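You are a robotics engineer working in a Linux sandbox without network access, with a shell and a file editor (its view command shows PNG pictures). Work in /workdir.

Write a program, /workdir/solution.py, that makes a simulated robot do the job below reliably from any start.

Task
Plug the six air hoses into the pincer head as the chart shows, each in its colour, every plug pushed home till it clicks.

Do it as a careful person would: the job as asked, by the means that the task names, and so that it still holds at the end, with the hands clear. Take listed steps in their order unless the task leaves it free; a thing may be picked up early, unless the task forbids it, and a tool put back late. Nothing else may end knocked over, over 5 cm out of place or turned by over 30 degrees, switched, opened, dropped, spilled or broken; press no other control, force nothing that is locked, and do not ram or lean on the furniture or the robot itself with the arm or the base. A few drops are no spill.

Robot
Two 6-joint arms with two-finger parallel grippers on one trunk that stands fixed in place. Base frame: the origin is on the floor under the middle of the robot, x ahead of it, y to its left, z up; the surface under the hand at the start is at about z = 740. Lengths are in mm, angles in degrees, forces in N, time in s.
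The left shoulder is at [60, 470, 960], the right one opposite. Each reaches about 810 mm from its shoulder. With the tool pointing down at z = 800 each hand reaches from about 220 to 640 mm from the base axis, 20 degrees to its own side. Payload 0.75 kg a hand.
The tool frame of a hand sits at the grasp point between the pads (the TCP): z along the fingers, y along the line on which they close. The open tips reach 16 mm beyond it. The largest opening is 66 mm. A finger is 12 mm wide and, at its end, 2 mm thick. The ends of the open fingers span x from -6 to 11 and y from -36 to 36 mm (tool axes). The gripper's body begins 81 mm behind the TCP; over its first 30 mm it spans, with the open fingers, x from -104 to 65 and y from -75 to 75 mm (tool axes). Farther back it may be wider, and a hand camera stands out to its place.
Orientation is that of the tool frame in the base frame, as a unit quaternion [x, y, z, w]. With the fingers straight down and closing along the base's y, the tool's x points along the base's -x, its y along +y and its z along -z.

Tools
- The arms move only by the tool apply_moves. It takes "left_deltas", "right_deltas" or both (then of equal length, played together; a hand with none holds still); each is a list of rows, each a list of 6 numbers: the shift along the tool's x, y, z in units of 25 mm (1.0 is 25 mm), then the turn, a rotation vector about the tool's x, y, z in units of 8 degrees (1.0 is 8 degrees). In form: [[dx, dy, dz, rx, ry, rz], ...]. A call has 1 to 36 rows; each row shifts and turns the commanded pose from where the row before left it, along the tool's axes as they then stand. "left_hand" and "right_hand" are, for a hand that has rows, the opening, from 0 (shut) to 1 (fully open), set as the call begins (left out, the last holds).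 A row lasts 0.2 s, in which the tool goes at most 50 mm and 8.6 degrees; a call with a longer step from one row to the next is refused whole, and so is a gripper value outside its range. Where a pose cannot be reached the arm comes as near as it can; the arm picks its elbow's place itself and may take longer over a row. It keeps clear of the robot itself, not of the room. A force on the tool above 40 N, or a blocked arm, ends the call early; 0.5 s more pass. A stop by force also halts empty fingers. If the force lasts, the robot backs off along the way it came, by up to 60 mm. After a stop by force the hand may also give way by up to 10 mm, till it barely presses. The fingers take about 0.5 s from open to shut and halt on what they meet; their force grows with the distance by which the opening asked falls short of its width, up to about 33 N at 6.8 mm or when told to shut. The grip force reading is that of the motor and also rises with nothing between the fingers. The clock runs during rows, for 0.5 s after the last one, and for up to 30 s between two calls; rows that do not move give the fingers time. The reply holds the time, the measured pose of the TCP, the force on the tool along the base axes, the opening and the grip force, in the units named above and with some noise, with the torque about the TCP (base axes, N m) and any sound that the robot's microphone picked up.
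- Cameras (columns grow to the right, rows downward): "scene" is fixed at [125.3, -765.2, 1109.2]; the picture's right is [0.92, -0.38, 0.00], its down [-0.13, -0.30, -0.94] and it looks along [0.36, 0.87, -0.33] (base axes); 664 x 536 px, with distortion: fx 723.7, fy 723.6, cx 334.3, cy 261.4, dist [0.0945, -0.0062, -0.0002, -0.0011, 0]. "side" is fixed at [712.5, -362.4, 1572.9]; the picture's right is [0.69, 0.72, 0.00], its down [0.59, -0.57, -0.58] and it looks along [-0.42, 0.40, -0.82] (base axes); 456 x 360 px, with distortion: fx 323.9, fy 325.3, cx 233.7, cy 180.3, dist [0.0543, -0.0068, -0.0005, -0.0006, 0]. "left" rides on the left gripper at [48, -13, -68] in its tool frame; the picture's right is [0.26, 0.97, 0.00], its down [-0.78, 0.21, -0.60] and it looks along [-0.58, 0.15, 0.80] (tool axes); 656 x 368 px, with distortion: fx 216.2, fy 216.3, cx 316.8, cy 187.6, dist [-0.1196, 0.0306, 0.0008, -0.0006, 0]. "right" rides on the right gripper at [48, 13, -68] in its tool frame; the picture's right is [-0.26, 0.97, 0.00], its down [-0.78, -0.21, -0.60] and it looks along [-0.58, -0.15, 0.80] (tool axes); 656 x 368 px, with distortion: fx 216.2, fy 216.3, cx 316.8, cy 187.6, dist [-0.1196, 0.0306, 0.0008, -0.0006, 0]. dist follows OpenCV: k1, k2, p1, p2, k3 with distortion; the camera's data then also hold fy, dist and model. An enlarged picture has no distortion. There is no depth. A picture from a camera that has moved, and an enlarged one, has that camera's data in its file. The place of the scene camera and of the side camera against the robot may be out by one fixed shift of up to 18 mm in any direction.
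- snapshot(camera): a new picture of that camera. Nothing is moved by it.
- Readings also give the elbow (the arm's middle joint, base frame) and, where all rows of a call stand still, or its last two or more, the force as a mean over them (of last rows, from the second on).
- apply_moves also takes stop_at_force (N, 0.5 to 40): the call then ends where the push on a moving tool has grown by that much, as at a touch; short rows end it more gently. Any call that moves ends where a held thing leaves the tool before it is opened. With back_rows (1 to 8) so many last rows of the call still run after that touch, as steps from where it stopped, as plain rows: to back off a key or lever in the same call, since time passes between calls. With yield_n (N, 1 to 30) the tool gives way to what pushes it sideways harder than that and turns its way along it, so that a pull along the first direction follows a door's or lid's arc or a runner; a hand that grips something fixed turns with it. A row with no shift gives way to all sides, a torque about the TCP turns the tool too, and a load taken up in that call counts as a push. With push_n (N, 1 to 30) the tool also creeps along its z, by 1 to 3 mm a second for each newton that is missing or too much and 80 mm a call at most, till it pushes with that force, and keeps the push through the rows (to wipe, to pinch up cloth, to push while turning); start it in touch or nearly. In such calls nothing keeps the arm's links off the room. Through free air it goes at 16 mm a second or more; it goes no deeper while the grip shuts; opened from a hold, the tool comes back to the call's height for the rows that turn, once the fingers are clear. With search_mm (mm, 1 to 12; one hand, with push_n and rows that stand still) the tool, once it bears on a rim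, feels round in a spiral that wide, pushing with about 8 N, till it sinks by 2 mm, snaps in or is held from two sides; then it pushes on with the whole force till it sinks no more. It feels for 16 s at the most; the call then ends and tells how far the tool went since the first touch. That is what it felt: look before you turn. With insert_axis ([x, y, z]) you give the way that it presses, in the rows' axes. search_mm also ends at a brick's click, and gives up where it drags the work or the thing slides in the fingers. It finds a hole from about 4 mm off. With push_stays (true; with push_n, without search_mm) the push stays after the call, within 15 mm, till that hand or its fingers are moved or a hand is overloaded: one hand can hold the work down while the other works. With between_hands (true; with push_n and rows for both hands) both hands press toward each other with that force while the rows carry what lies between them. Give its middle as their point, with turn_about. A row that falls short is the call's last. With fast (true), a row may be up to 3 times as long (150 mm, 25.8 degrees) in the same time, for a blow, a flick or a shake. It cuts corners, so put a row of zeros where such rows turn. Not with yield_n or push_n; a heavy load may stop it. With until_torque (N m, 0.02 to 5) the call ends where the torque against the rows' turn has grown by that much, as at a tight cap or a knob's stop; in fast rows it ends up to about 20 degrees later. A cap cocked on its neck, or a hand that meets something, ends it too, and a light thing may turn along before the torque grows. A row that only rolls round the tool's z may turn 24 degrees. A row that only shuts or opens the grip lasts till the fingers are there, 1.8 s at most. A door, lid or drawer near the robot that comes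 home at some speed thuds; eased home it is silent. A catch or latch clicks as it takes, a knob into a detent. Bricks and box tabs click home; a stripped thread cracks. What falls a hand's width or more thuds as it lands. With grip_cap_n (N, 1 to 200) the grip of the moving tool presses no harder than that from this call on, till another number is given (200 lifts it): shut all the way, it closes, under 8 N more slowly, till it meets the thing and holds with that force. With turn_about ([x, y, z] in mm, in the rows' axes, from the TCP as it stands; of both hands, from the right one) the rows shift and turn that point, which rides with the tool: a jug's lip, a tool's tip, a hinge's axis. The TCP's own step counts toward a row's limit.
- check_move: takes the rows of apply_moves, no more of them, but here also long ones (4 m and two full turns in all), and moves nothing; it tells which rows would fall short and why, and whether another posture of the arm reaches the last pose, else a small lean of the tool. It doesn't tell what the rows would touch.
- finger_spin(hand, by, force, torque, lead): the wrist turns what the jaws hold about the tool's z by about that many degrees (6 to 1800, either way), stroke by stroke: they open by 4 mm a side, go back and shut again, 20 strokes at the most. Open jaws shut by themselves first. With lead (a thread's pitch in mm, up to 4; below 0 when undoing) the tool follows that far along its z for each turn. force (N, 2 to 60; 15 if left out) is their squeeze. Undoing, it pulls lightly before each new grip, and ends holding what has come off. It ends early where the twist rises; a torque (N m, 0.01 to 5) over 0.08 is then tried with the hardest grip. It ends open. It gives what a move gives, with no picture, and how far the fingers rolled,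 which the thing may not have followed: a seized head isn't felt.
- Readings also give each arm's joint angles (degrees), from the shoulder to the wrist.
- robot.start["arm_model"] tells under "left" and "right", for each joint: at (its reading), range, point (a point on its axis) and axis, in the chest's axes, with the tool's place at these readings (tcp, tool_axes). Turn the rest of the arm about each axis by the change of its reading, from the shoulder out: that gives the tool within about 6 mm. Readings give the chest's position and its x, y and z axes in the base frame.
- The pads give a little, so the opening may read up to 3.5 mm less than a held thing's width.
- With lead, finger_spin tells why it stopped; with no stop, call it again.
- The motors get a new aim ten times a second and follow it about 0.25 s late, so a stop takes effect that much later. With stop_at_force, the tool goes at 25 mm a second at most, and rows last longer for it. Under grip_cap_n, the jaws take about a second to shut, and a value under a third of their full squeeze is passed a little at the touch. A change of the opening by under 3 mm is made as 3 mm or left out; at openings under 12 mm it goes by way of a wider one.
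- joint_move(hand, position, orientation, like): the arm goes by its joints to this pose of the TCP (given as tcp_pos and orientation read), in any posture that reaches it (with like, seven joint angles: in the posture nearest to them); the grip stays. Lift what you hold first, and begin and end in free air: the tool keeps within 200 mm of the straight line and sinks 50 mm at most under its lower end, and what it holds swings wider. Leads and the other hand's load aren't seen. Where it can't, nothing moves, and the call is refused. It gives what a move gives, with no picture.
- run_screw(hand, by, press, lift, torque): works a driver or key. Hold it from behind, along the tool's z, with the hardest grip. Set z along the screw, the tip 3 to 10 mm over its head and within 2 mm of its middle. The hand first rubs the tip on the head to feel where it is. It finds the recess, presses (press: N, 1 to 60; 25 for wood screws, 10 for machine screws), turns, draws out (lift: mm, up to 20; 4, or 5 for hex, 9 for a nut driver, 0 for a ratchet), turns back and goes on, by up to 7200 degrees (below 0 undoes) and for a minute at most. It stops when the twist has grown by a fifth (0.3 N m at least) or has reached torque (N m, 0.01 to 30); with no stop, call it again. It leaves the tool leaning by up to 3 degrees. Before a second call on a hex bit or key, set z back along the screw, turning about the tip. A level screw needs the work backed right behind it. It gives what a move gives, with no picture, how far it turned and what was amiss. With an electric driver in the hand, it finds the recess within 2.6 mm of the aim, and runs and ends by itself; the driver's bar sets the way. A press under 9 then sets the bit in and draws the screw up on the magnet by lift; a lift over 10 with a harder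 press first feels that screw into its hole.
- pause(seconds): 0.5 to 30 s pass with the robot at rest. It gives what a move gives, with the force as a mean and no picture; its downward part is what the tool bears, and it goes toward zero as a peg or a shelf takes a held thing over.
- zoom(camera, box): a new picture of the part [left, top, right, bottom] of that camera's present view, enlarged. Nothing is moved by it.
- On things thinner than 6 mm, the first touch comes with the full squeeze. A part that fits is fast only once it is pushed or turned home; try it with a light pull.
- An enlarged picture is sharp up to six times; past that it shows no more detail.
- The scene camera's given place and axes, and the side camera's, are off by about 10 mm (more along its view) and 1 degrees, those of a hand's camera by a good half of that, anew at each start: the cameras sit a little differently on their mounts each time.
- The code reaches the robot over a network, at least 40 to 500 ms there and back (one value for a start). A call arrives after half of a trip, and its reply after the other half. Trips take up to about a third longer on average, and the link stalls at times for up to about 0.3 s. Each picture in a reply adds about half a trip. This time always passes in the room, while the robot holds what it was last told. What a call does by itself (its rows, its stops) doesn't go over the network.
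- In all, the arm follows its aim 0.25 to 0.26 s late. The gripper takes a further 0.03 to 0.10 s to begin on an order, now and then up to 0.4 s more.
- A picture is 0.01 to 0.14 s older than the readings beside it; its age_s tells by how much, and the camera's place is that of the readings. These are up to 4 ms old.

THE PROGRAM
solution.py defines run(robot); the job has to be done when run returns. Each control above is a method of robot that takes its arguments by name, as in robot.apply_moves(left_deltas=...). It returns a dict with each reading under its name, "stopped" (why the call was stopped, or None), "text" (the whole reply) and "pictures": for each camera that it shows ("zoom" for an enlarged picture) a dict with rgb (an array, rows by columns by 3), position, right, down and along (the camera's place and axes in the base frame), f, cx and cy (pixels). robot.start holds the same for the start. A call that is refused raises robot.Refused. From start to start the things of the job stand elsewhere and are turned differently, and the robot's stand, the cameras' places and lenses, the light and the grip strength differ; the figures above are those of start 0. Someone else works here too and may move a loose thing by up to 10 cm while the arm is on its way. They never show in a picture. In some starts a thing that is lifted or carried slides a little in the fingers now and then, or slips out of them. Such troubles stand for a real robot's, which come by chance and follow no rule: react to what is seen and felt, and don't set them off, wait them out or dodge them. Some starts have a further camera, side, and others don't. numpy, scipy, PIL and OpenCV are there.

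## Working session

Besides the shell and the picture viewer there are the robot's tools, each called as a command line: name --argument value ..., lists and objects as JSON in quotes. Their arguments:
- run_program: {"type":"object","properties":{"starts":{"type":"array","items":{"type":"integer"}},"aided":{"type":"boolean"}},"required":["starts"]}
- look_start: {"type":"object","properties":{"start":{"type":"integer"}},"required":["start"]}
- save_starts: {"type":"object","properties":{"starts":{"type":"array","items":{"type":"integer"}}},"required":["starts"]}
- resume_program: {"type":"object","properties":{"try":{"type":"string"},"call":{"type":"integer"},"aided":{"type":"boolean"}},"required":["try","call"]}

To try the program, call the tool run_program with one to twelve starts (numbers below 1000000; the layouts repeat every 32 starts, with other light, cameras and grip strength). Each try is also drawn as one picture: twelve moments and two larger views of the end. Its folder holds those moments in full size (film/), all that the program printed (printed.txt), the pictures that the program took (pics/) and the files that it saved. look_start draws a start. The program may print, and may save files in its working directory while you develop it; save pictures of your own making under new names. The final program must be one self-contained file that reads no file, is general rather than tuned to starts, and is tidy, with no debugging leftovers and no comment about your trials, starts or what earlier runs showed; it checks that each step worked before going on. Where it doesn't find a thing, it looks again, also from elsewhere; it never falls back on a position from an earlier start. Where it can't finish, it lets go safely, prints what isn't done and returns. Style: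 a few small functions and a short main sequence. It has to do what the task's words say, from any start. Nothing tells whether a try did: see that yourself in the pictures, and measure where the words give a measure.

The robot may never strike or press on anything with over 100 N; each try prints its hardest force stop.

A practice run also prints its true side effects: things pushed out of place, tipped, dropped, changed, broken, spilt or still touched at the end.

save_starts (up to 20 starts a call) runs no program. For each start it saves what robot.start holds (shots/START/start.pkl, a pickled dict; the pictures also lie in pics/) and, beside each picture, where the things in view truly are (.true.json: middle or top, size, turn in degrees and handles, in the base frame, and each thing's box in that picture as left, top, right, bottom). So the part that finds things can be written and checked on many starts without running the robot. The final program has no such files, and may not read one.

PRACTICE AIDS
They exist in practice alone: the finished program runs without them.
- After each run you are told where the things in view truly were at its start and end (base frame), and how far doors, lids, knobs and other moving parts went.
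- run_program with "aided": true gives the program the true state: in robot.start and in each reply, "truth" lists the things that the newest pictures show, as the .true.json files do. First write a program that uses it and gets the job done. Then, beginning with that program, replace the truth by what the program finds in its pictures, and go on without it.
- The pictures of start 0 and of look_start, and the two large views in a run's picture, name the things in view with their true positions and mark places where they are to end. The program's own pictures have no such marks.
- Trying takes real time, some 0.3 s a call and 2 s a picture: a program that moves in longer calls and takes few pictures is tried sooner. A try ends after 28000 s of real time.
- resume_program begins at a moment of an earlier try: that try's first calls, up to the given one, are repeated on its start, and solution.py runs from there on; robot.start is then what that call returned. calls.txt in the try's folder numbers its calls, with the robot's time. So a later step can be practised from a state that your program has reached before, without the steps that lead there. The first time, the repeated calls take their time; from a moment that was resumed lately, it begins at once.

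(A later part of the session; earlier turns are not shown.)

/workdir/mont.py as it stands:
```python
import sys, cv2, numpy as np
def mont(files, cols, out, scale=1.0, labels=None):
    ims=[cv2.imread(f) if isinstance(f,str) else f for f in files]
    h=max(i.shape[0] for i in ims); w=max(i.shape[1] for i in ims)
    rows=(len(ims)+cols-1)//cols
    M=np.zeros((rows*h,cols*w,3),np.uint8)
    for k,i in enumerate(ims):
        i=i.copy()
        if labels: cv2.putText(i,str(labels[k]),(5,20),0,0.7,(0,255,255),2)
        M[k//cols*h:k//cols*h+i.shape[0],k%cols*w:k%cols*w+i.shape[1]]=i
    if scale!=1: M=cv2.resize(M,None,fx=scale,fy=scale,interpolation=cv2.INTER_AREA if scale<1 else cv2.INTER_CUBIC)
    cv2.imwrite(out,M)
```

run_program --starts '[1000,1003,1006,1009,1012,1015,1018,1021,1024,1027,1030,1033]'

```text
start 1000: the program ran to its end; ended at 1637 s after 715 calls; force stops 0; side effects: none; picture: runs/065_start1000/film.png
truly, at the start (base frame, mm): blue air hose middle [312.0, 242.0, 743.0]; blue hose plug middle [267.0, 151.0, 747.0], turned -13.0 degrees; blue hose plug middle [310.0, 140.0, 747.0], turned -13.0 degrees; red air hose middle [461.0, 306.0, 743.0]; red hose plug middle [403.0, 223.0, 747.0], turned -22.0 degrees; red hose plug middle [444.0, 206.0, 747.0], turned 157.0 degrees; red air hose middle [634.0, 308.0, 743.0]; red hose plug middle [573.0, 228.0, 747.0], turned -24.0 degrees; red hose plug middle [612.0, 209.0, 747.0], turned 155.0 degrees; red air hose middle [275.0, -347.0, 743.0]; red hose plug middle [316.0, -255.0, 747.0], turned 141.0 degrees; red hose plug middle [352.0, -281.0, 747.0], turned 143.0 degrees; blue air hose middle [383.0, -296.0, 743.0]; blue hose plug middle [385.0, -195.0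, 747.0], turned 162.0 degrees; blue hose plug middle [427.0, -207.0, 747.0], turned -16.0 degrees; blue air hose middle [651.0, -296.0, 743.0]
truly, at the end (base frame, mm): blue air hose middle [454.0, 53.0, 866.0]; blue hose plug middle [520.0, 95.0, 791.0], turned 92.0 degrees; blue hose plug middle [388.0, 100.0, 791.0], turned 53.0 degrees; red air hose middle [432.0, 0.0, 886.0]; red hose plug middle [455.0, 0.0, 791.0], turned 110.0 degrees; red hose plug middle [388.0, 20.0, 791.0], turned 151.0 degrees; red air hose middle [433.0, -60.0, 883.0]; red hose plug middle [455.0, -95.0, 791.0], turned 68.0 degrees; red hose plug middle [388.0, -20.0, 791.0], turned -163.0 degrees; red air hose middle [437.0, 71.0, 885.0]; red hose plug middle [455.0, 95.0, 791.0], turned 78.0 degrees; red hose plug middle [388.0, 60.0, 791.0], turned 3.0 degrees; blue air hose middle [456.0, -15.0, 879.0]; blue hose plug middle [520.0, 0.0, 791.0], turned 87.0 degrees; blue hose plug middle [388.0, -60.0, 791.0], turned 26.0 degrees; blue air hose middle [451.0, -50.0, 858.0]
6 of 6 hoses have clicked home at both ends.

start 1003: the program ran to its end; ended at 1904 s after 743 calls; force stops 0; side effects: none; picture: runs/065_start1003/film.png
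truly, at the start (base frame, mm): blue air hose middle [358.0, 268.0, 745.0]; blue hose plug middle [313.0, 175.0, 747.0], turned -14.0 degrees; blue hose plug middle [355.0, 169.0, 747.0], turned -14.0 degrees; red air hose middle [417.0, 267.0, 744.0]; red hose plug middle [408.0, 170.0, 747.0], turned 8.0 degrees; red hose plug middle [452.0, 169.0, 747.0], turned 10.0 degrees; red air hose middle [563.0, 280.0, 743.0]; red hose plug middle [527.0, 186.0, 747.0], turned -8.0 degrees; red hose plug middle [570.0, 179.0, 747.0], turned 171.0 degrees; red air hose middle [323.0, -391.0, 743.0]; red hose plug middle [292.0, -294.0, 747.0], turned -177.0 degrees; red hose plug middle [336.0, -290.0, 747.0], turned -176.0 degrees; blue air hose middle [411.0, -343.0, 743.0]; blue hose plug middle [383.0, -246.0, 747.0], turned 173.0 degrees; blue hose plug middle [427.0, -244.0, 747.0], turned 4.0 degrees; blue air hose middle [512.0, -402.0, 743.0]
truly, at the end (base frame, mm): blue air hose middle [461.0, -129.0, 881.0]; blue hose plug middle [520.0, -145.0, 791.0], turned 104.0 degrees; blue hose plug middle [388.0, -150.0, 791.0], turned -131.0 degrees; red air hose middle [429.0, -52.0, 886.0]; red hose plug middle [455.0, -50.0, 791.0], turned 113.0 degrees; red hose plug middle [388.0, -30.0, 791.0], turned 158.0 degrees; red air hose middle [429.0, -118.0, 882.0]; red hose plug middle [455.0, -145.0, 791.0], turned 96.0 degrees; red hose plug middle [388.0, -70.0, 791.0], turned 178.0 degrees; red air hose middle [435.0, 18.0, 885.0]; red hose plug middle [455.0, 45.0, 791.0], turned 75.0 degrees; red hose plug middle [388.0, 10.0, 791.0], turned -13.0 degrees; blue air hose middle [462.0, 52.0, 884.0]; blue hose plug middle [520.0, 45.0, 791.0], turned 66.0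 degrees; blue hose plug middle [388.0, 50.0, 791.0], turned 5.0 degrees; blue air hose middle [458.0, -68.0, 880.0]
6 of 6 hoses have clicked home at both ends.

start 1006: the program ran to its end; ended at 1819 s after 726 calls; force stops 0; side effects: none; picture: runs/065_start1006/film.png
truly, at the start (base frame, mm): blue air hose middle [353.0, 342.0, 743.0]; blue hose plug middle [313.0, 248.0, 747.0], turned -10.0 degrees; blue hose plug middle [356.0, 240.0, 747.0], turned -10.0 degrees; red air hose middle [441.0, 288.0, 743.0]; red hose plug middle [421.0, 189.0, 747.0], turned 2.0 degrees; red hose plug middle [465.0, 190.0, 747.0], turned -179.0 degrees; red air hose middle [566.0, 345.0, 743.0]; red hose plug middle [547.0, 246.0, 747.0], turned 2.0 degrees; red hose plug middle [590.0, 248.0, 747.0], turned -179.0 degrees; red air hose middle [345.0, -243.0, 743.0]; red hose plug middle [270.0, -178.0, 747.0], turned -145.0 degrees; red hose plug middle [304.0, -149.0, 747.0], turned -148.0 degrees; blue air hose middle [418.0, -299.0, 746.0]; blue hose plug middle [409.0, -200.0, 747.0], turned -169.0 degrees; blue hose plug middle [445.0, -210.0, 747.0], turned 171.0 degrees; blue air hose middle [531.0, -357.0, 743.0]
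truly, at the end (base frame, mm): blue air hose middle [453.0, 50.0, 862.0]; blue hose plug middle [520.0, 95.0, 791.0], turned 89.0 degrees; blue hose plug middle [388.0, 100.0, 791.0], turned 76.0 degrees; red air hose middle [440.0, -53.0, 881.0]; red hose plug middle [455.0, -95.0, 791.0], turned 114.0 degrees; red hose plug middle [388.0, -20.0, 791.0], turned 179.0 degrees; red air hose middle [430.0, -6.0, 885.0]; red hose plug middle [455.0, 0.0, 791.0], turned 95.0 degrees; red hose plug middle [388.0, 20.0, 791.0], turned 163.0 degrees; red air hose middle [436.0, 73.0, 885.0]; red hose plug middle [455.0, 95.0, 791.0], turned 75.0 degrees; red hose plug middle [388.0, 60.0, 791.0], turned 0.0 degrees; blue air hose middle [460.0, -27.0, 881.0]; blue hose plug middle [388.0, -60.0, 791.0], turned -145.0 degrees; blue hose plug middle [520.0, 0.0, 791.0], turned -114.0 degrees; blue air hose middle [453.0, -57.0, 867.0]
6 of 6 hoses have clicked home at both ends.

start 1009: the program ran to its end; ended at 1742 s after 738 calls; force stops 0; side effects: none; picture: runs/065_start1009/film.png
truly, at the start (base frame, mm): blue air hose middle [337.0, 259.0, 743.0]; blue hose plug middle [332.0, 158.0, 747.0], turned 10.0 degrees; blue hose plug middle [375.0, 165.0, 747.0], turned 11.0 degrees; red air hose middle [521.0, 307.0, 743.0]; red hose plug middle [474.0, 218.0, 747.0], turned -15.0 degrees; red hose plug middle [516.0, 206.0, 747.0], turned 164.0 degrees; red air hose middle [644.0, 253.0, 743.0]; red hose plug middle [592.0, 167.0, 747.0], turned -18.0 degrees; red hose plug middle [634.0, 153.0, 747.0], turned 161.0 degrees; red air hose middle [407.0, -363.0, 746.0]; red hose plug middle [357.0, -272.0, 747.0], turned -160.0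 degrees; red hose plug middle [393.0, -266.0, 747.0], turned -159.0 degrees; blue air hose middle [468.0, -367.0, 744.0]; blue hose plug middle [456.0, -268.0, 747.0], turned 175.0 degrees; blue hose plug middle [498.0, -270.0, 747.0], turned 176.0 degrees; blue air hose middle [617.0, -369.0, 743.0]
truly, at the end (base frame, mm): blue air hose middle [506.0, -98.0, 882.0]; blue hose plug middle [570.0, -50.0, 791.0], turned 107.0 degrees; blue hose plug middle [438.0, -110.0, 791.0], turned 158.0 degrees; red air hose middle [493.0, -104.0, 881.0]; red hose plug middle [505.0, -145.0, 791.0], turned 113.0 degrees; red hose plug middle [438.0, -70.0, 791.0], turned 161.0 degrees; red air hose middle [468.0, -44.0, 888.0]; red hose plug middle [505.0, -50.0, 791.0], turned 69.0 degrees; red hose plug middle [438.0, -30.0, 791.0], turned 180.0 degrees; red air hose middle [486.0, 20.0, 886.0]; red hose plug middle [505.0, 45.0, 791.0], turned 85.0 degrees; red hose plug middle [438.0, 10.0, 791.0], turned -16.0 degrees; blue air hose middle [510.0, -109.0, 864.0]; blue hose plug middle [570.0, -145.0, 791.0], turned -107.0 degrees; blue hose plug middle [438.0, -150.0, 791.0], turned -57.0 degrees; blue air hose middle [512.0, 49.0, 884.0]
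6 of 6 hoses have clicked home at both ends.

start 1012: the program ran to its end; ended at 1960 s after 793 calls; force stops 0; side effects: none; picture: runs/065_start1012/film.png
truly, at the start (base frame, mm): blue air hose middle [227.0, 268.0, 743.0]; blue hose plug middle [207.0, 168.0, 747.0], turned 2.0 degrees; blue hose plug middle [251.0, 169.0, 747.0], turned 2.0 degrees; red air hose middle [374.0, 362.0, 743.0]; red hose plug middle [318.0, 278.0, 747.0], turned -21.0 degrees; red hose plug middle [359.0, 263.0, 747.0], turned 158.0 degrees; red air hose middle [512.0, 358.0, 743.0]; red hose plug middle [471.0, 266.0, 747.0], turned -11.0 degrees; red hose plug middle [514.0, 257.0, 747.0], turned 168.0 degrees; red air hose middle [312.0, -276.0, 743.0]; red hose plug middle [260.0, -189.0, 747.0], turned -163.0 degrees; red hose plug middle [302.0, -175.0, 747.0], turned -162.0 degrees; blue air hose middle [383.0, -251.0, 743.0]; blue hose plug middle [381.0, -150.0, 747.0], turned 163.0 degrees; blue hose plug middle [424.0, -159.0, 747.0], turned -11.0 degrees; blue air hose middle [466.0, -248.0, 743.0]
truly, at the end (base frame, mm): blue air hose middle [412.0, -45.0, 884.0]; blue hose plug middle [470.0, -45.0, 791.0], turned 115.0 degrees; blue hose plug middle [338.0, -50.0, 791.0], turned -167.0 degrees; red air hose middle [388.0, -1.0, 881.0]; red hose plug middle [405.0, -45.0, 791.0], turned 116.0 degrees; red hose plug middle [338.0, 30.0, 791.0], turned -172.0 degrees; red air hose middle [379.0, 44.0, 885.0]; red hose plug middle [405.0, 50.0, 791.0], turned 116.0 degrees; red hose plug middle [338.0, 70.0, 791.0], turned 148.0 degrees; red air hose middle [382.0, 124.0, 887.0]; red hose plug middle [405.0, 145.0, 791.0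], turned 82.0 degrees; red hose plug middle [338.0, 110.0, 791.0], turned 5.0 degrees; blue air hose middle [413.0, 139.0, 880.0]; blue hose plug middle [470.0, 145.0, 791.0], turned 57.0 degrees; blue hose plug middle [338.0, 150.0, 791.0], turned -80.0 degrees; blue air hose middle [410.0, 28.0, 881.0]
6 of 6 hoses have clicked home at both ends.

start 1015: the program ran to its end; ended at 1837 s after 757 calls; force stops 0; side effects: none; picture: runs/065_start1015/film.png
truly, at the start (base frame, mm): blue air hose middle [314.0, 413.0, 743.0]; blue hose plug middle [239.0, 345.0, 747.0], turned -35.0 degrees; blue hose plug middle [275.0, 320.0, 747.0], turned -34.0 degrees; red air hose middle [414.0, 408.0, 743.0]; red hose plug middle [368.0, 318.0, 747.0], turned -14.0 degrees; red hose plug middle [411.0, 307.0, 747.0], turned 165.0 degrees; red air hose middle [534.0, 407.0, 743.0]; red hose plug middle [508.0, 310.0, 747.0], turned -2.0 degrees; red hose plug middle [552.0, 308.0, 747.0], turned 177.0 degrees; red air hose middle [266.0, -154.0, 743.0]; red hose plug middle [218.0, -65.0, 747.0], turned -165.0 degrees; red hose plug middle [260.0, -53.0, 747.0], turned -165.0 degrees; blue air hose middle [320.0, -208.0, 745.0]; blue hose plug middle [301.0, -109.0, 747.0], turned -170.0 degrees; blue hose plug middle [344.0, -110.0, 747.0], turned 176.0 degrees; blue air hose middle [604.0, -196.0, 743.0]
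truly, at the end (base frame, mm): blue air hose middle [402.0, 171.0, 877.0]; blue hose plug middle [470.0, 194.0, 791.0], turned 89.0 degrees; blue hose plug middle [338.0, 200.0, 791.0], turned -30.0 degrees; red air hose middle [388.0, 44.0, 882.0]; red hose plug middle [405.0, 5.0, 791.0], turned 110.0 degrees; red hose plug middle [338.0, 80.0, 791.0], turned 173.0 degrees; red air hose middle [383.0, 125.0, 881.0]; red hose plug middle [405.0, 100.0, 791.0], turned 106.0 degrees; red hose plug middle [338.0, 120.0, 791.0], turned 149.0 degrees; red air hose middle [388.0, 168.0, 884.0]; red hose plug middle [405.0, 195.0, 791.0], turned 72.0 degrees; red hose plug middle [338.0, 160.0, 791.0], turned -44.0 degrees; blue air hose middle [407.0, 88.0, 878.0]; blue hose plug middle [470.0, 100.0, 791.0], turned 70.0 degrees; blue hose plug middle [338.0, 40.0, 791.0], turned 18.0 degrees; blue air hose middle [401.0, 53.0, 855.0]
6 of 6 hoses have clicked home at both ends.

start 1018: the program ran to its end; ended at 1754 s after 704 calls; force stops 0; side effects: none; picture: runs/065_start1018/film.png
truly, at the start (base frame, mm): blue air hose middle [311.0, 357.0, 743.0]; blue hose plug middle [332.0, 258.0, 747.0], turned 25.0 degrees; blue hose plug middle [372.0, 276.0, 747.0], turned 26.0 degrees; red air hose middle [482.0, 304.0, 743.0]; red hose plug middle [430.0, 217.0, 747.0], turned -18.0 degrees; red hose plug middle [471.0, 204.0, 747.0], turned 161.0 degrees; red air hose middle [559.0, 320.0, 743.0]; red hose plug middle [514.0, 229.0, 747.0], turned -13.0 degrees; red hose plug middle [557.0, 219.0, 747.0], turned 166.0 degrees; red air hose middle [345.0, -289.0, 743.0]; red hose plug middle [326.0, -189.0, 747.0], turned 177.0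 degrees; red hose plug middle [370.0, -191.0, 747.0], turned 178.0 degrees; blue air hose middle [455.0, -337.0, 743.0]; blue hose plug middle [392.0, -258.0, 747.0], turned -159.0 degrees; blue hose plug middle [432.0, -239.0, 747.0], turned 26.0 degrees; blue air hose middle [668.0, -272.0, 743.0]
truly, at the end (base frame, mm): blue air hose middle [457.0, -48.0, 881.0]; blue hose plug middle [520.0, 0.0, 791.0], turned 111.0 degrees; blue hose plug middle [388.0, -60.0, 791.0], turned 156.0 degrees; red air hose middle [445.0, -52.0, 879.0]; red hose plug middle [455.0, -95.0, 791.0], turned 109.0 degrees; red hose plug middle [388.0, -20.0, 791.0], turned -179.0 degrees; red air hose middle [430.0, -5.0, 886.0]; red hose plug middle [455.0, 0.0, 791.0], turned 91.0 degrees; red hose plug middle [388.0, 20.0, 791.0], turned 161.0 degrees; red air hose middle [435.0, 68.0, 886.0]; red hose plug middle [455.0, 95.0, 791.0], turned 74.0 degrees; red hose plug middle [388.0, 60.0, 791.0], turned -4.0 degrees; blue air hose middle [462.0, 103.0, 884.0]; blue hose plug middle [520.0, 95.0, 791.0], turned 67.0 degrees; blue hose plug middle [388.0, 100.0, 791.0], turned 11.0 degrees; blue air hose middle [455.0, -62.0, 872.0]
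6 of 6 hoses have clicked home at both ends.

start 1021: the program ran to its end; ended at 1768 s after 748 calls; force stops 0; side effects: none; picture: runs/065_start1021/film.png
truly, at the start (base frame, mm): blue air hose middle [333.0, 392.0, 743.0]; blue hose plug middle [330.0, 290.0, 747.0], turned 11.0 degrees; blue hose plug middle [373.0, 299.0, 747.0], turned 12.0 degrees; red air hose middle [524.0, 369.0, 743.0]; red hose plug middle [469.0, 285.0, 747.0], turned -20.0 degrees; red hose plug middle [510.0, 269.0, 747.0], turned 159.0 degrees; red air hose middle [646.0, 379.0, 743.0]; red hose plug middle [640.0, 279.0, 747.0], turned 10.0 degrees; red hose plug middle [683.0, 286.0, 747.0], turned -171.0 degrees; red air hose middle [340.0, -259.0, 743.0]; red hose plug middle [350.0, -158.0, 747.0], turned 160.0 degrees; red hose plug middle [392.0, -171.0, 747.0], turned 161.0 degrees; blue air hose middle [457.0, -309.0, 743.0]; blue hose plug middle [439.0, -210.0, 747.0], turned 167.0 degrees; blue hose plug middle [483.0, -212.0, 747.0], turned -2.0 degrees; blue air hose middle [590.0, -314.0, 743.0]
truly, at the end (base frame, mm): blue air hose middle [509.0, -46.0, 885.0]; blue hose plug middle [570.0, -45.0, 791.0], turned 109.0 degrees; blue hose plug middle [438.0, -50.0, 791.0], turned -178.0 degrees; red air hose middle [487.0, -5.0, 882.0]; red hose plug middle [505.0, -45.0, 791.0], turned 104.0 degrees; red hose plug middle [438.0, 30.0, 791.0], turned 167.0 degrees; red air hose middle [491.0, 73.0, 842.0]; red hose plug middle [505.0, 145.0, 791.0], turned 118.0 degrees; red hose plug middle [438.0, 110.0, 791.0], turned 132.0 degrees; red air hose middle [491.0, 75.0, 884.0]; red hose plug middle [505.0, 50.0, 791.0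], turned 73.0 degrees; red hose plug middle [438.0, 70.0, 791.0], turned 25.0 degrees; blue air hose middle [513.0, 106.0, 859.0]; blue hose plug middle [570.0, 144.0, 791.0], turned 66.0 degrees; blue hose plug middle [438.0, 150.0, 791.0], turned -32.0 degrees; blue air hose middle [509.0, 33.0, 880.0]
6 of 6 hoses have clicked home at both ends.

start 1024: the program ran to its end; ended at 1829 s after 753 calls; force stops 0; side effects: none; picture: runs/065_start1024/film.png
truly, at the start (base frame, mm): blue air hose middle [282.0, 370.0, 743.0]; blue hose plug middle [268.0, 269.0, 747.0], turned 5.0 degrees; blue hose plug middle [312.0, 273.0, 747.0], turned 6.0 degrees; red air hose middle [422.0, 379.0, 743.0]; red hose plug middle [384.0, 285.0, 747.0], turned -9.0 degrees; red hose plug middle [427.0, 278.0, 747.0], turned 170.0 degrees; red air hose middle [524.0, 373.0, 743.0]; red hose plug middle [534.0, 273.0, 747.0], turned 19.0 degrees; red hose plug middle [576.0, 287.0, 747.0], turned -162.0 degrees; red air hose middle [289.0, -278.0, 744.0]; red hose plug middle [231.0, -197.0, 747.0], turned 24.0 degrees; red hose plug middle [269.0, -177.0, 747.0], turned -123.0 degrees; blue air hose middle [322.0, -270.0, 744.0]; blue hose plug middle [333.0, -170.0, 747.0], turned -19.0 degrees; blue hose plug middle [376.0, -183.0, 747.0], turned -20.0 degrees; blue air hose middle [503.0, -278.0, 743.0]
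truly, at the end (base frame, mm): blue air hose middle [412.0, -44.0, 884.0]; blue hose plug middle [470.0, -44.0, 791.0], turned 111.0 degrees; blue hose plug middle [338.0, -50.0, 791.0], turned -171.0 degrees; red air hose middle [382.0, 46.0, 885.0]; red hose plug middle [405.0, 50.0, 791.0], turned 105.0 degrees; red hose plug middle [338.0, 70.0, 791.0], turned 153.0 degrees; red air hose middle [387.0, -1.0, 883.0]; red hose plug middle [405.0, -44.0, 791.0], turned 106.0 degrees; red hose plug middle [338.0, 30.0, 791.0], turned 168.0 degrees; red air hose middle [380.0, 129.0, 888.0]; red hose plug middle [405.0, 145.0, 791.0], turned 78.0 degrees; red hose plug middle [338.0, 110.0, 791.0], turned 20.0 degrees; blue air hose middle [414.0, 136.0, 881.0]; blue hose plug middle [470.0, 144.0, 791.0], turned 62.0 degrees; blue hose plug middle [338.0, 150.0, 791.0], turned -63.0 degrees; blue air hose middle [409.0, 31.0, 881.0]
Trouble: stopped in row 7 (left hand): the held thing left the tool.
6 of 6 hoses have clicked home at both ends.

start 1027: the program ran to its end; ended at 1659 s after 707 calls; force stops 0; side effects: none; picture: runs/065_start1027/film.png
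truly, at the start (base frame, mm): blue air hose middle [258.0, 281.0, 743.0]; blue hose plug middle [206.0, 194.0, 747.0], turned -17.0 degrees; blue hose plug middle [248.0, 180.0, 747.0], turned -17.0 degrees; red air hose middle [391.0, 291.0, 743.0]; red hose plug middle [328.0, 212.0, 747.0], turned -25.0 degrees; red hose plug middle [368.0, 192.0, 747.0], turned 154.0 degrees; red air hose middle [495.0, 304.0, 743.0]; red hose plug middle [465.0, 207.0, 747.0], turned -4.0 degrees; red hose plug middle [509.0, 204.0, 747.0], turned 175.0 degrees; red air hose middle [235.0, -405.0, 743.0]; red hose plug middle [217.0, -299.0, 747.0], turned 180.0 degrees; red hose plug middle [265.0, -314.0, 747.0], turned 177.0 degrees; blue air hose middle [333.0, -343.0, 743.0]; blue hose plug middle [321.0, -241.0, 747.0], turned 177.0 degrees; blue hose plug middle [363.0, -250.0, 747.0], turned -7.0 degrees; blue air hose middle [420.0, -408.0, 743.0]
truly, at the end (base frame, mm): blue air hose middle [405.0, -189.0, 835.0]; blue hose plug middle [470.0, -145.0, 791.0], turned 103.0 degrees; blue hose plug middle [338.0, -150.0, 791.0], turned 148.0 degrees; red air hose middle [386.0, -25.0, 853.0]; red hose plug middle [405.0, 45.0, 791.0], turned 94.0 degrees; red hose plug middle [338.0, 10.0, 791.0], turned 34.0 degrees; red air hose middle [389.0, -103.0, 881.0]; red hose plug middle [405.0, -145.0, 791.0], turned 115.0 degrees; red hose plug middle [338.0, -70.0, 791.0], turned 173.0 degrees; red air hose middle [383.0, -22.0, 886.0]; red hose plug middle [405.0, -50.0, 791.0], turned 58.0 degrees; red hose plug middle [338.0, -30.0, 791.0], turned 31.0 degrees; blue air hose middle [412.0, 47.0, 884.0]; blue hose plug middle [470.0, 44.0, 791.0], turned 69.0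 degrees; blue hose plug middle [338.0, 50.0, 791.0], turned -8.0 degrees; blue air hose middle [423.0, -109.0, 816.0]
6 of 6 hoses have clicked home at both ends.

start 1030: the program ran to its end; ended at 1756 s after 746 calls; force stops 1, the hardest at 40 N; side effects: none; picture: runs/065_start1030/film.png
truly, at the start (base frame, mm): blue air hose middle [341.0, 289.0, 743.0]; blue hose plug middle [280.0, 208.0, 747.0], turned -25.0 degrees; blue hose plug middle [320.0, 190.0, 747.0], turned -24.0 degrees; red air hose middle [413.0, 308.0, 743.0]; red hose plug middle [376.0, 214.0, 747.0], turned -8.0 degrees; red hose plug middle [420.0, 207.0, 747.0], turned 172.0 degrees; red air hose middle [531.0, 245.0, 743.0]; red hose plug middle [472.0, 164.0, 747.0], turned -23.0 degrees; red hose plug middle [512.0, 146.0, 747.0], turned 156.0 degrees; red air hose middle [255.0, -331.0, 743.0]; red hose plug middle [254.0, -230.0, 747.0], turned 166.0 degrees; red hose plug middle [298.0, -239.0, 747.0], turned 167.0 degrees; blue air hose middle [409.0, -411.0, 743.0]; blue hose plug middle [382.0, -314.0, 747.0], turned 172.0 degrees; blue hose plug middle [426.0, -311.0, 747.0], turned 3.0 degrees; blue air hose middle [527.0, -355.0, 743.0]
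truly, at the end (base frame, mm): blue air hose middle [413.0, -167.0, 841.0]; blue hose plug middle [470.0, -145.0, 791.0], turned 79.0 degrees; blue hose plug middle [338.0, -150.0, 791.0], turned -122.0 degrees; red air hose middle [380.0, -50.0, 886.0]; red hose plug middle [405.0, -50.0, 791.0], turned 113.0 degrees; red hose plug middle [338.0, -30.0, 791.0], turned 154.0 degrees; red air hose middle [384.0, -106.0, 882.0]; red hose plug middle [405.0, -145.0, 791.0], turned 109.0 degrees; red hose plug middle [338.0, -70.0, 791.0], turned 178.0 degrees; red air hose middle [387.0, 20.0, 885.0]; red hose plug middle [405.0, 45.0, 791.0], turned 76.0 degrees; red hose plug middle [338.0, 10.0, 791.0], turned -6.0 degrees; blue air hose middle [412.0, 49.0, 884.0]; blue hose plug middle [470.0, 44.0, 791.0], turned 74.0 degrees; blue hose plug middle [338.0, 50.0, 791.0], turned 5.0 degrees; blue air hose middle [409.0, -68.0, 881.0]
Trouble: stopped in row 13 (right hand): the force on the tool passed its limit at 40 N (the readings are from after the stop) (hand on the other arm).
6 of 6 hoses have clicked home at both ends.

start 1033: the program ran to its end; ended at 1696 s after 747 calls; force stops 0; side effects: none; picture: runs/065_start1033/film.png
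truly, at the start (base frame, mm): blue air hose middle [350.0, 261.0, 743.0]; blue hose plug middle [364.0, 160.0, 747.0], turned 21.0 degrees; blue hose plug middle [406.0, 176.0, 747.0], turned 22.0 degrees; red air hose middle [468.0, 237.0, 743.0]; red hose plug middle [447.0, 138.0, 747.0], turned 1.0 degrees; red hose plug middle [491.0, 138.0, 747.0], turned -180.0 degrees; red air hose middle [628.0, 237.0, 743.0]; red hose plug middle [551.0, 172.0, 747.0], turned -37.0 degrees; red hose plug middle [585.0, 146.0, 747.0], turned 142.0 degrees; red air hose middle [404.0, -395.0, 743.0]; red hose plug middle [350.0, -310.0, 747.0], turned -159.0 degrees; red hose plug middle [391.0, -294.0, 747.0], turned -169.0 degrees; blue air hose middle [464.0, -343.0, 743.0]; blue hose plug middle [465.0, -242.0, 747.0], turned -11.0 degrees; blue hose plug middle [508.0, -252.0, 747.0], turned -13.0 degrees; blue air hose middle [542.0, -406.0, 743.0]
truly, at the end (base frame, mm): blue air hose middle [502.0, -102.0, 879.0]; blue hose plug middle [570.0, -50.0, 791.0], turned 107.0 degrees; blue hose plug middle [438.0, -110.0, 791.0], turned 151.0 degrees; red air hose middle [479.0, -56.0, 885.0]; red hose plug middle [505.0, -50.0, 791.0], turned 105.0 degrees; red hose plug middle [438.0, -30.0, 791.0], turned 154.0 degrees; red air hose middle [471.0, -122.0, 882.0]; red hose plug middle [505.0, -145.0, 791.0], turned 88.0 degrees; red hose plug middle [438.0, -70.0, 791.0], turned 175.0 degrees; red air hose middle [486.0, 17.0, 885.0]; red hose plug middle [505.0, 45.0, 791.0], turned 85.0 degrees; red hose plug middle [438.0, 10.0, 791.0], turned -8.0 degrees; blue air hose middle [498.0, -100.0, 847.0]; blue hose plug middle [570.0, -145.0, 791.0], turned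 73.0 degrees; blue hose plug middle [438.0, -150.0, 791.0], turned -158.0 degrees; blue air hose middle [512.0, 50.0, 884.0]
6 of 6 hoses have clicked home at both ends.
```

```bash
cd /workdir; md5sum solution.py; ls runs | tail -15; cat last.py; wc -l solution.py src/*
```

```text
80e6d97ca5bbef1d17f606bc96060005  solution.py
064_start150
064_start156
064_start159
065_start1000
065_start1003
065_start1006
065_start1009
065_start1012
065_start1015
065_start1018
065_start1021
065_start1024
065_start1027
065_start1030
065_start1033
# last.py run n cols : the last n zoom pictures of a run
import glob,cv2,sys
from mont import mont
f=sorted(glob.glob('runs/'+sys.argv[1]+'/pics/*zoom.png'),key=lambda x:int(x.split('/')[-1].split('_')[0]))[-int(sys.argv[2]):]
cols=int(sys.argv[3]); W=1600//cols
ims=[cv2.imread(x) for x in f]; ims=[cv2.resize(i,(W,int(W*i.shape[0]/i.shape[1])),interpolation=cv2.INTER_AREA) for i in ims]
mont(ims,cols,'v/a.png',1,[x.split('/')[-1][:4] for x in f])
  1231 solution.py
    36 src/00_head.py
    52 src/10_geo.py
    54 src/20_kin.py
   150 src/30_arm.py
    93 src/40_view.py
    74 src/50_plug.py
   114 src/60_cell.py
    74 src/65_find.py
   131 src/68_plan.py
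   174 src/70_pick.py
   175 src/75_insert.py
   124 src/80_job.py
    19 src/90_main.py
  2501 total
```

```bash
cd /workdir; d=$(ls -d runs/*start1030* | tail -1); echo $d; ls $d; cat $d/printed.txt; grep -n -i "stop" $d/calls.txt | head -30; wc -l $d/calls.txt
```

```text
runs/065_start1030
calls.txt
film
film.png
pics
printed.txt
solution.py
Trouble: stopped in row 13 (right hand): the force on the tool passed its limit at 40 N (the readings are from after the stop) (hand on the other arm).
6 of 6 hoses have clicked home at both ends.
746 runs/065_start1030/calls.txt
```

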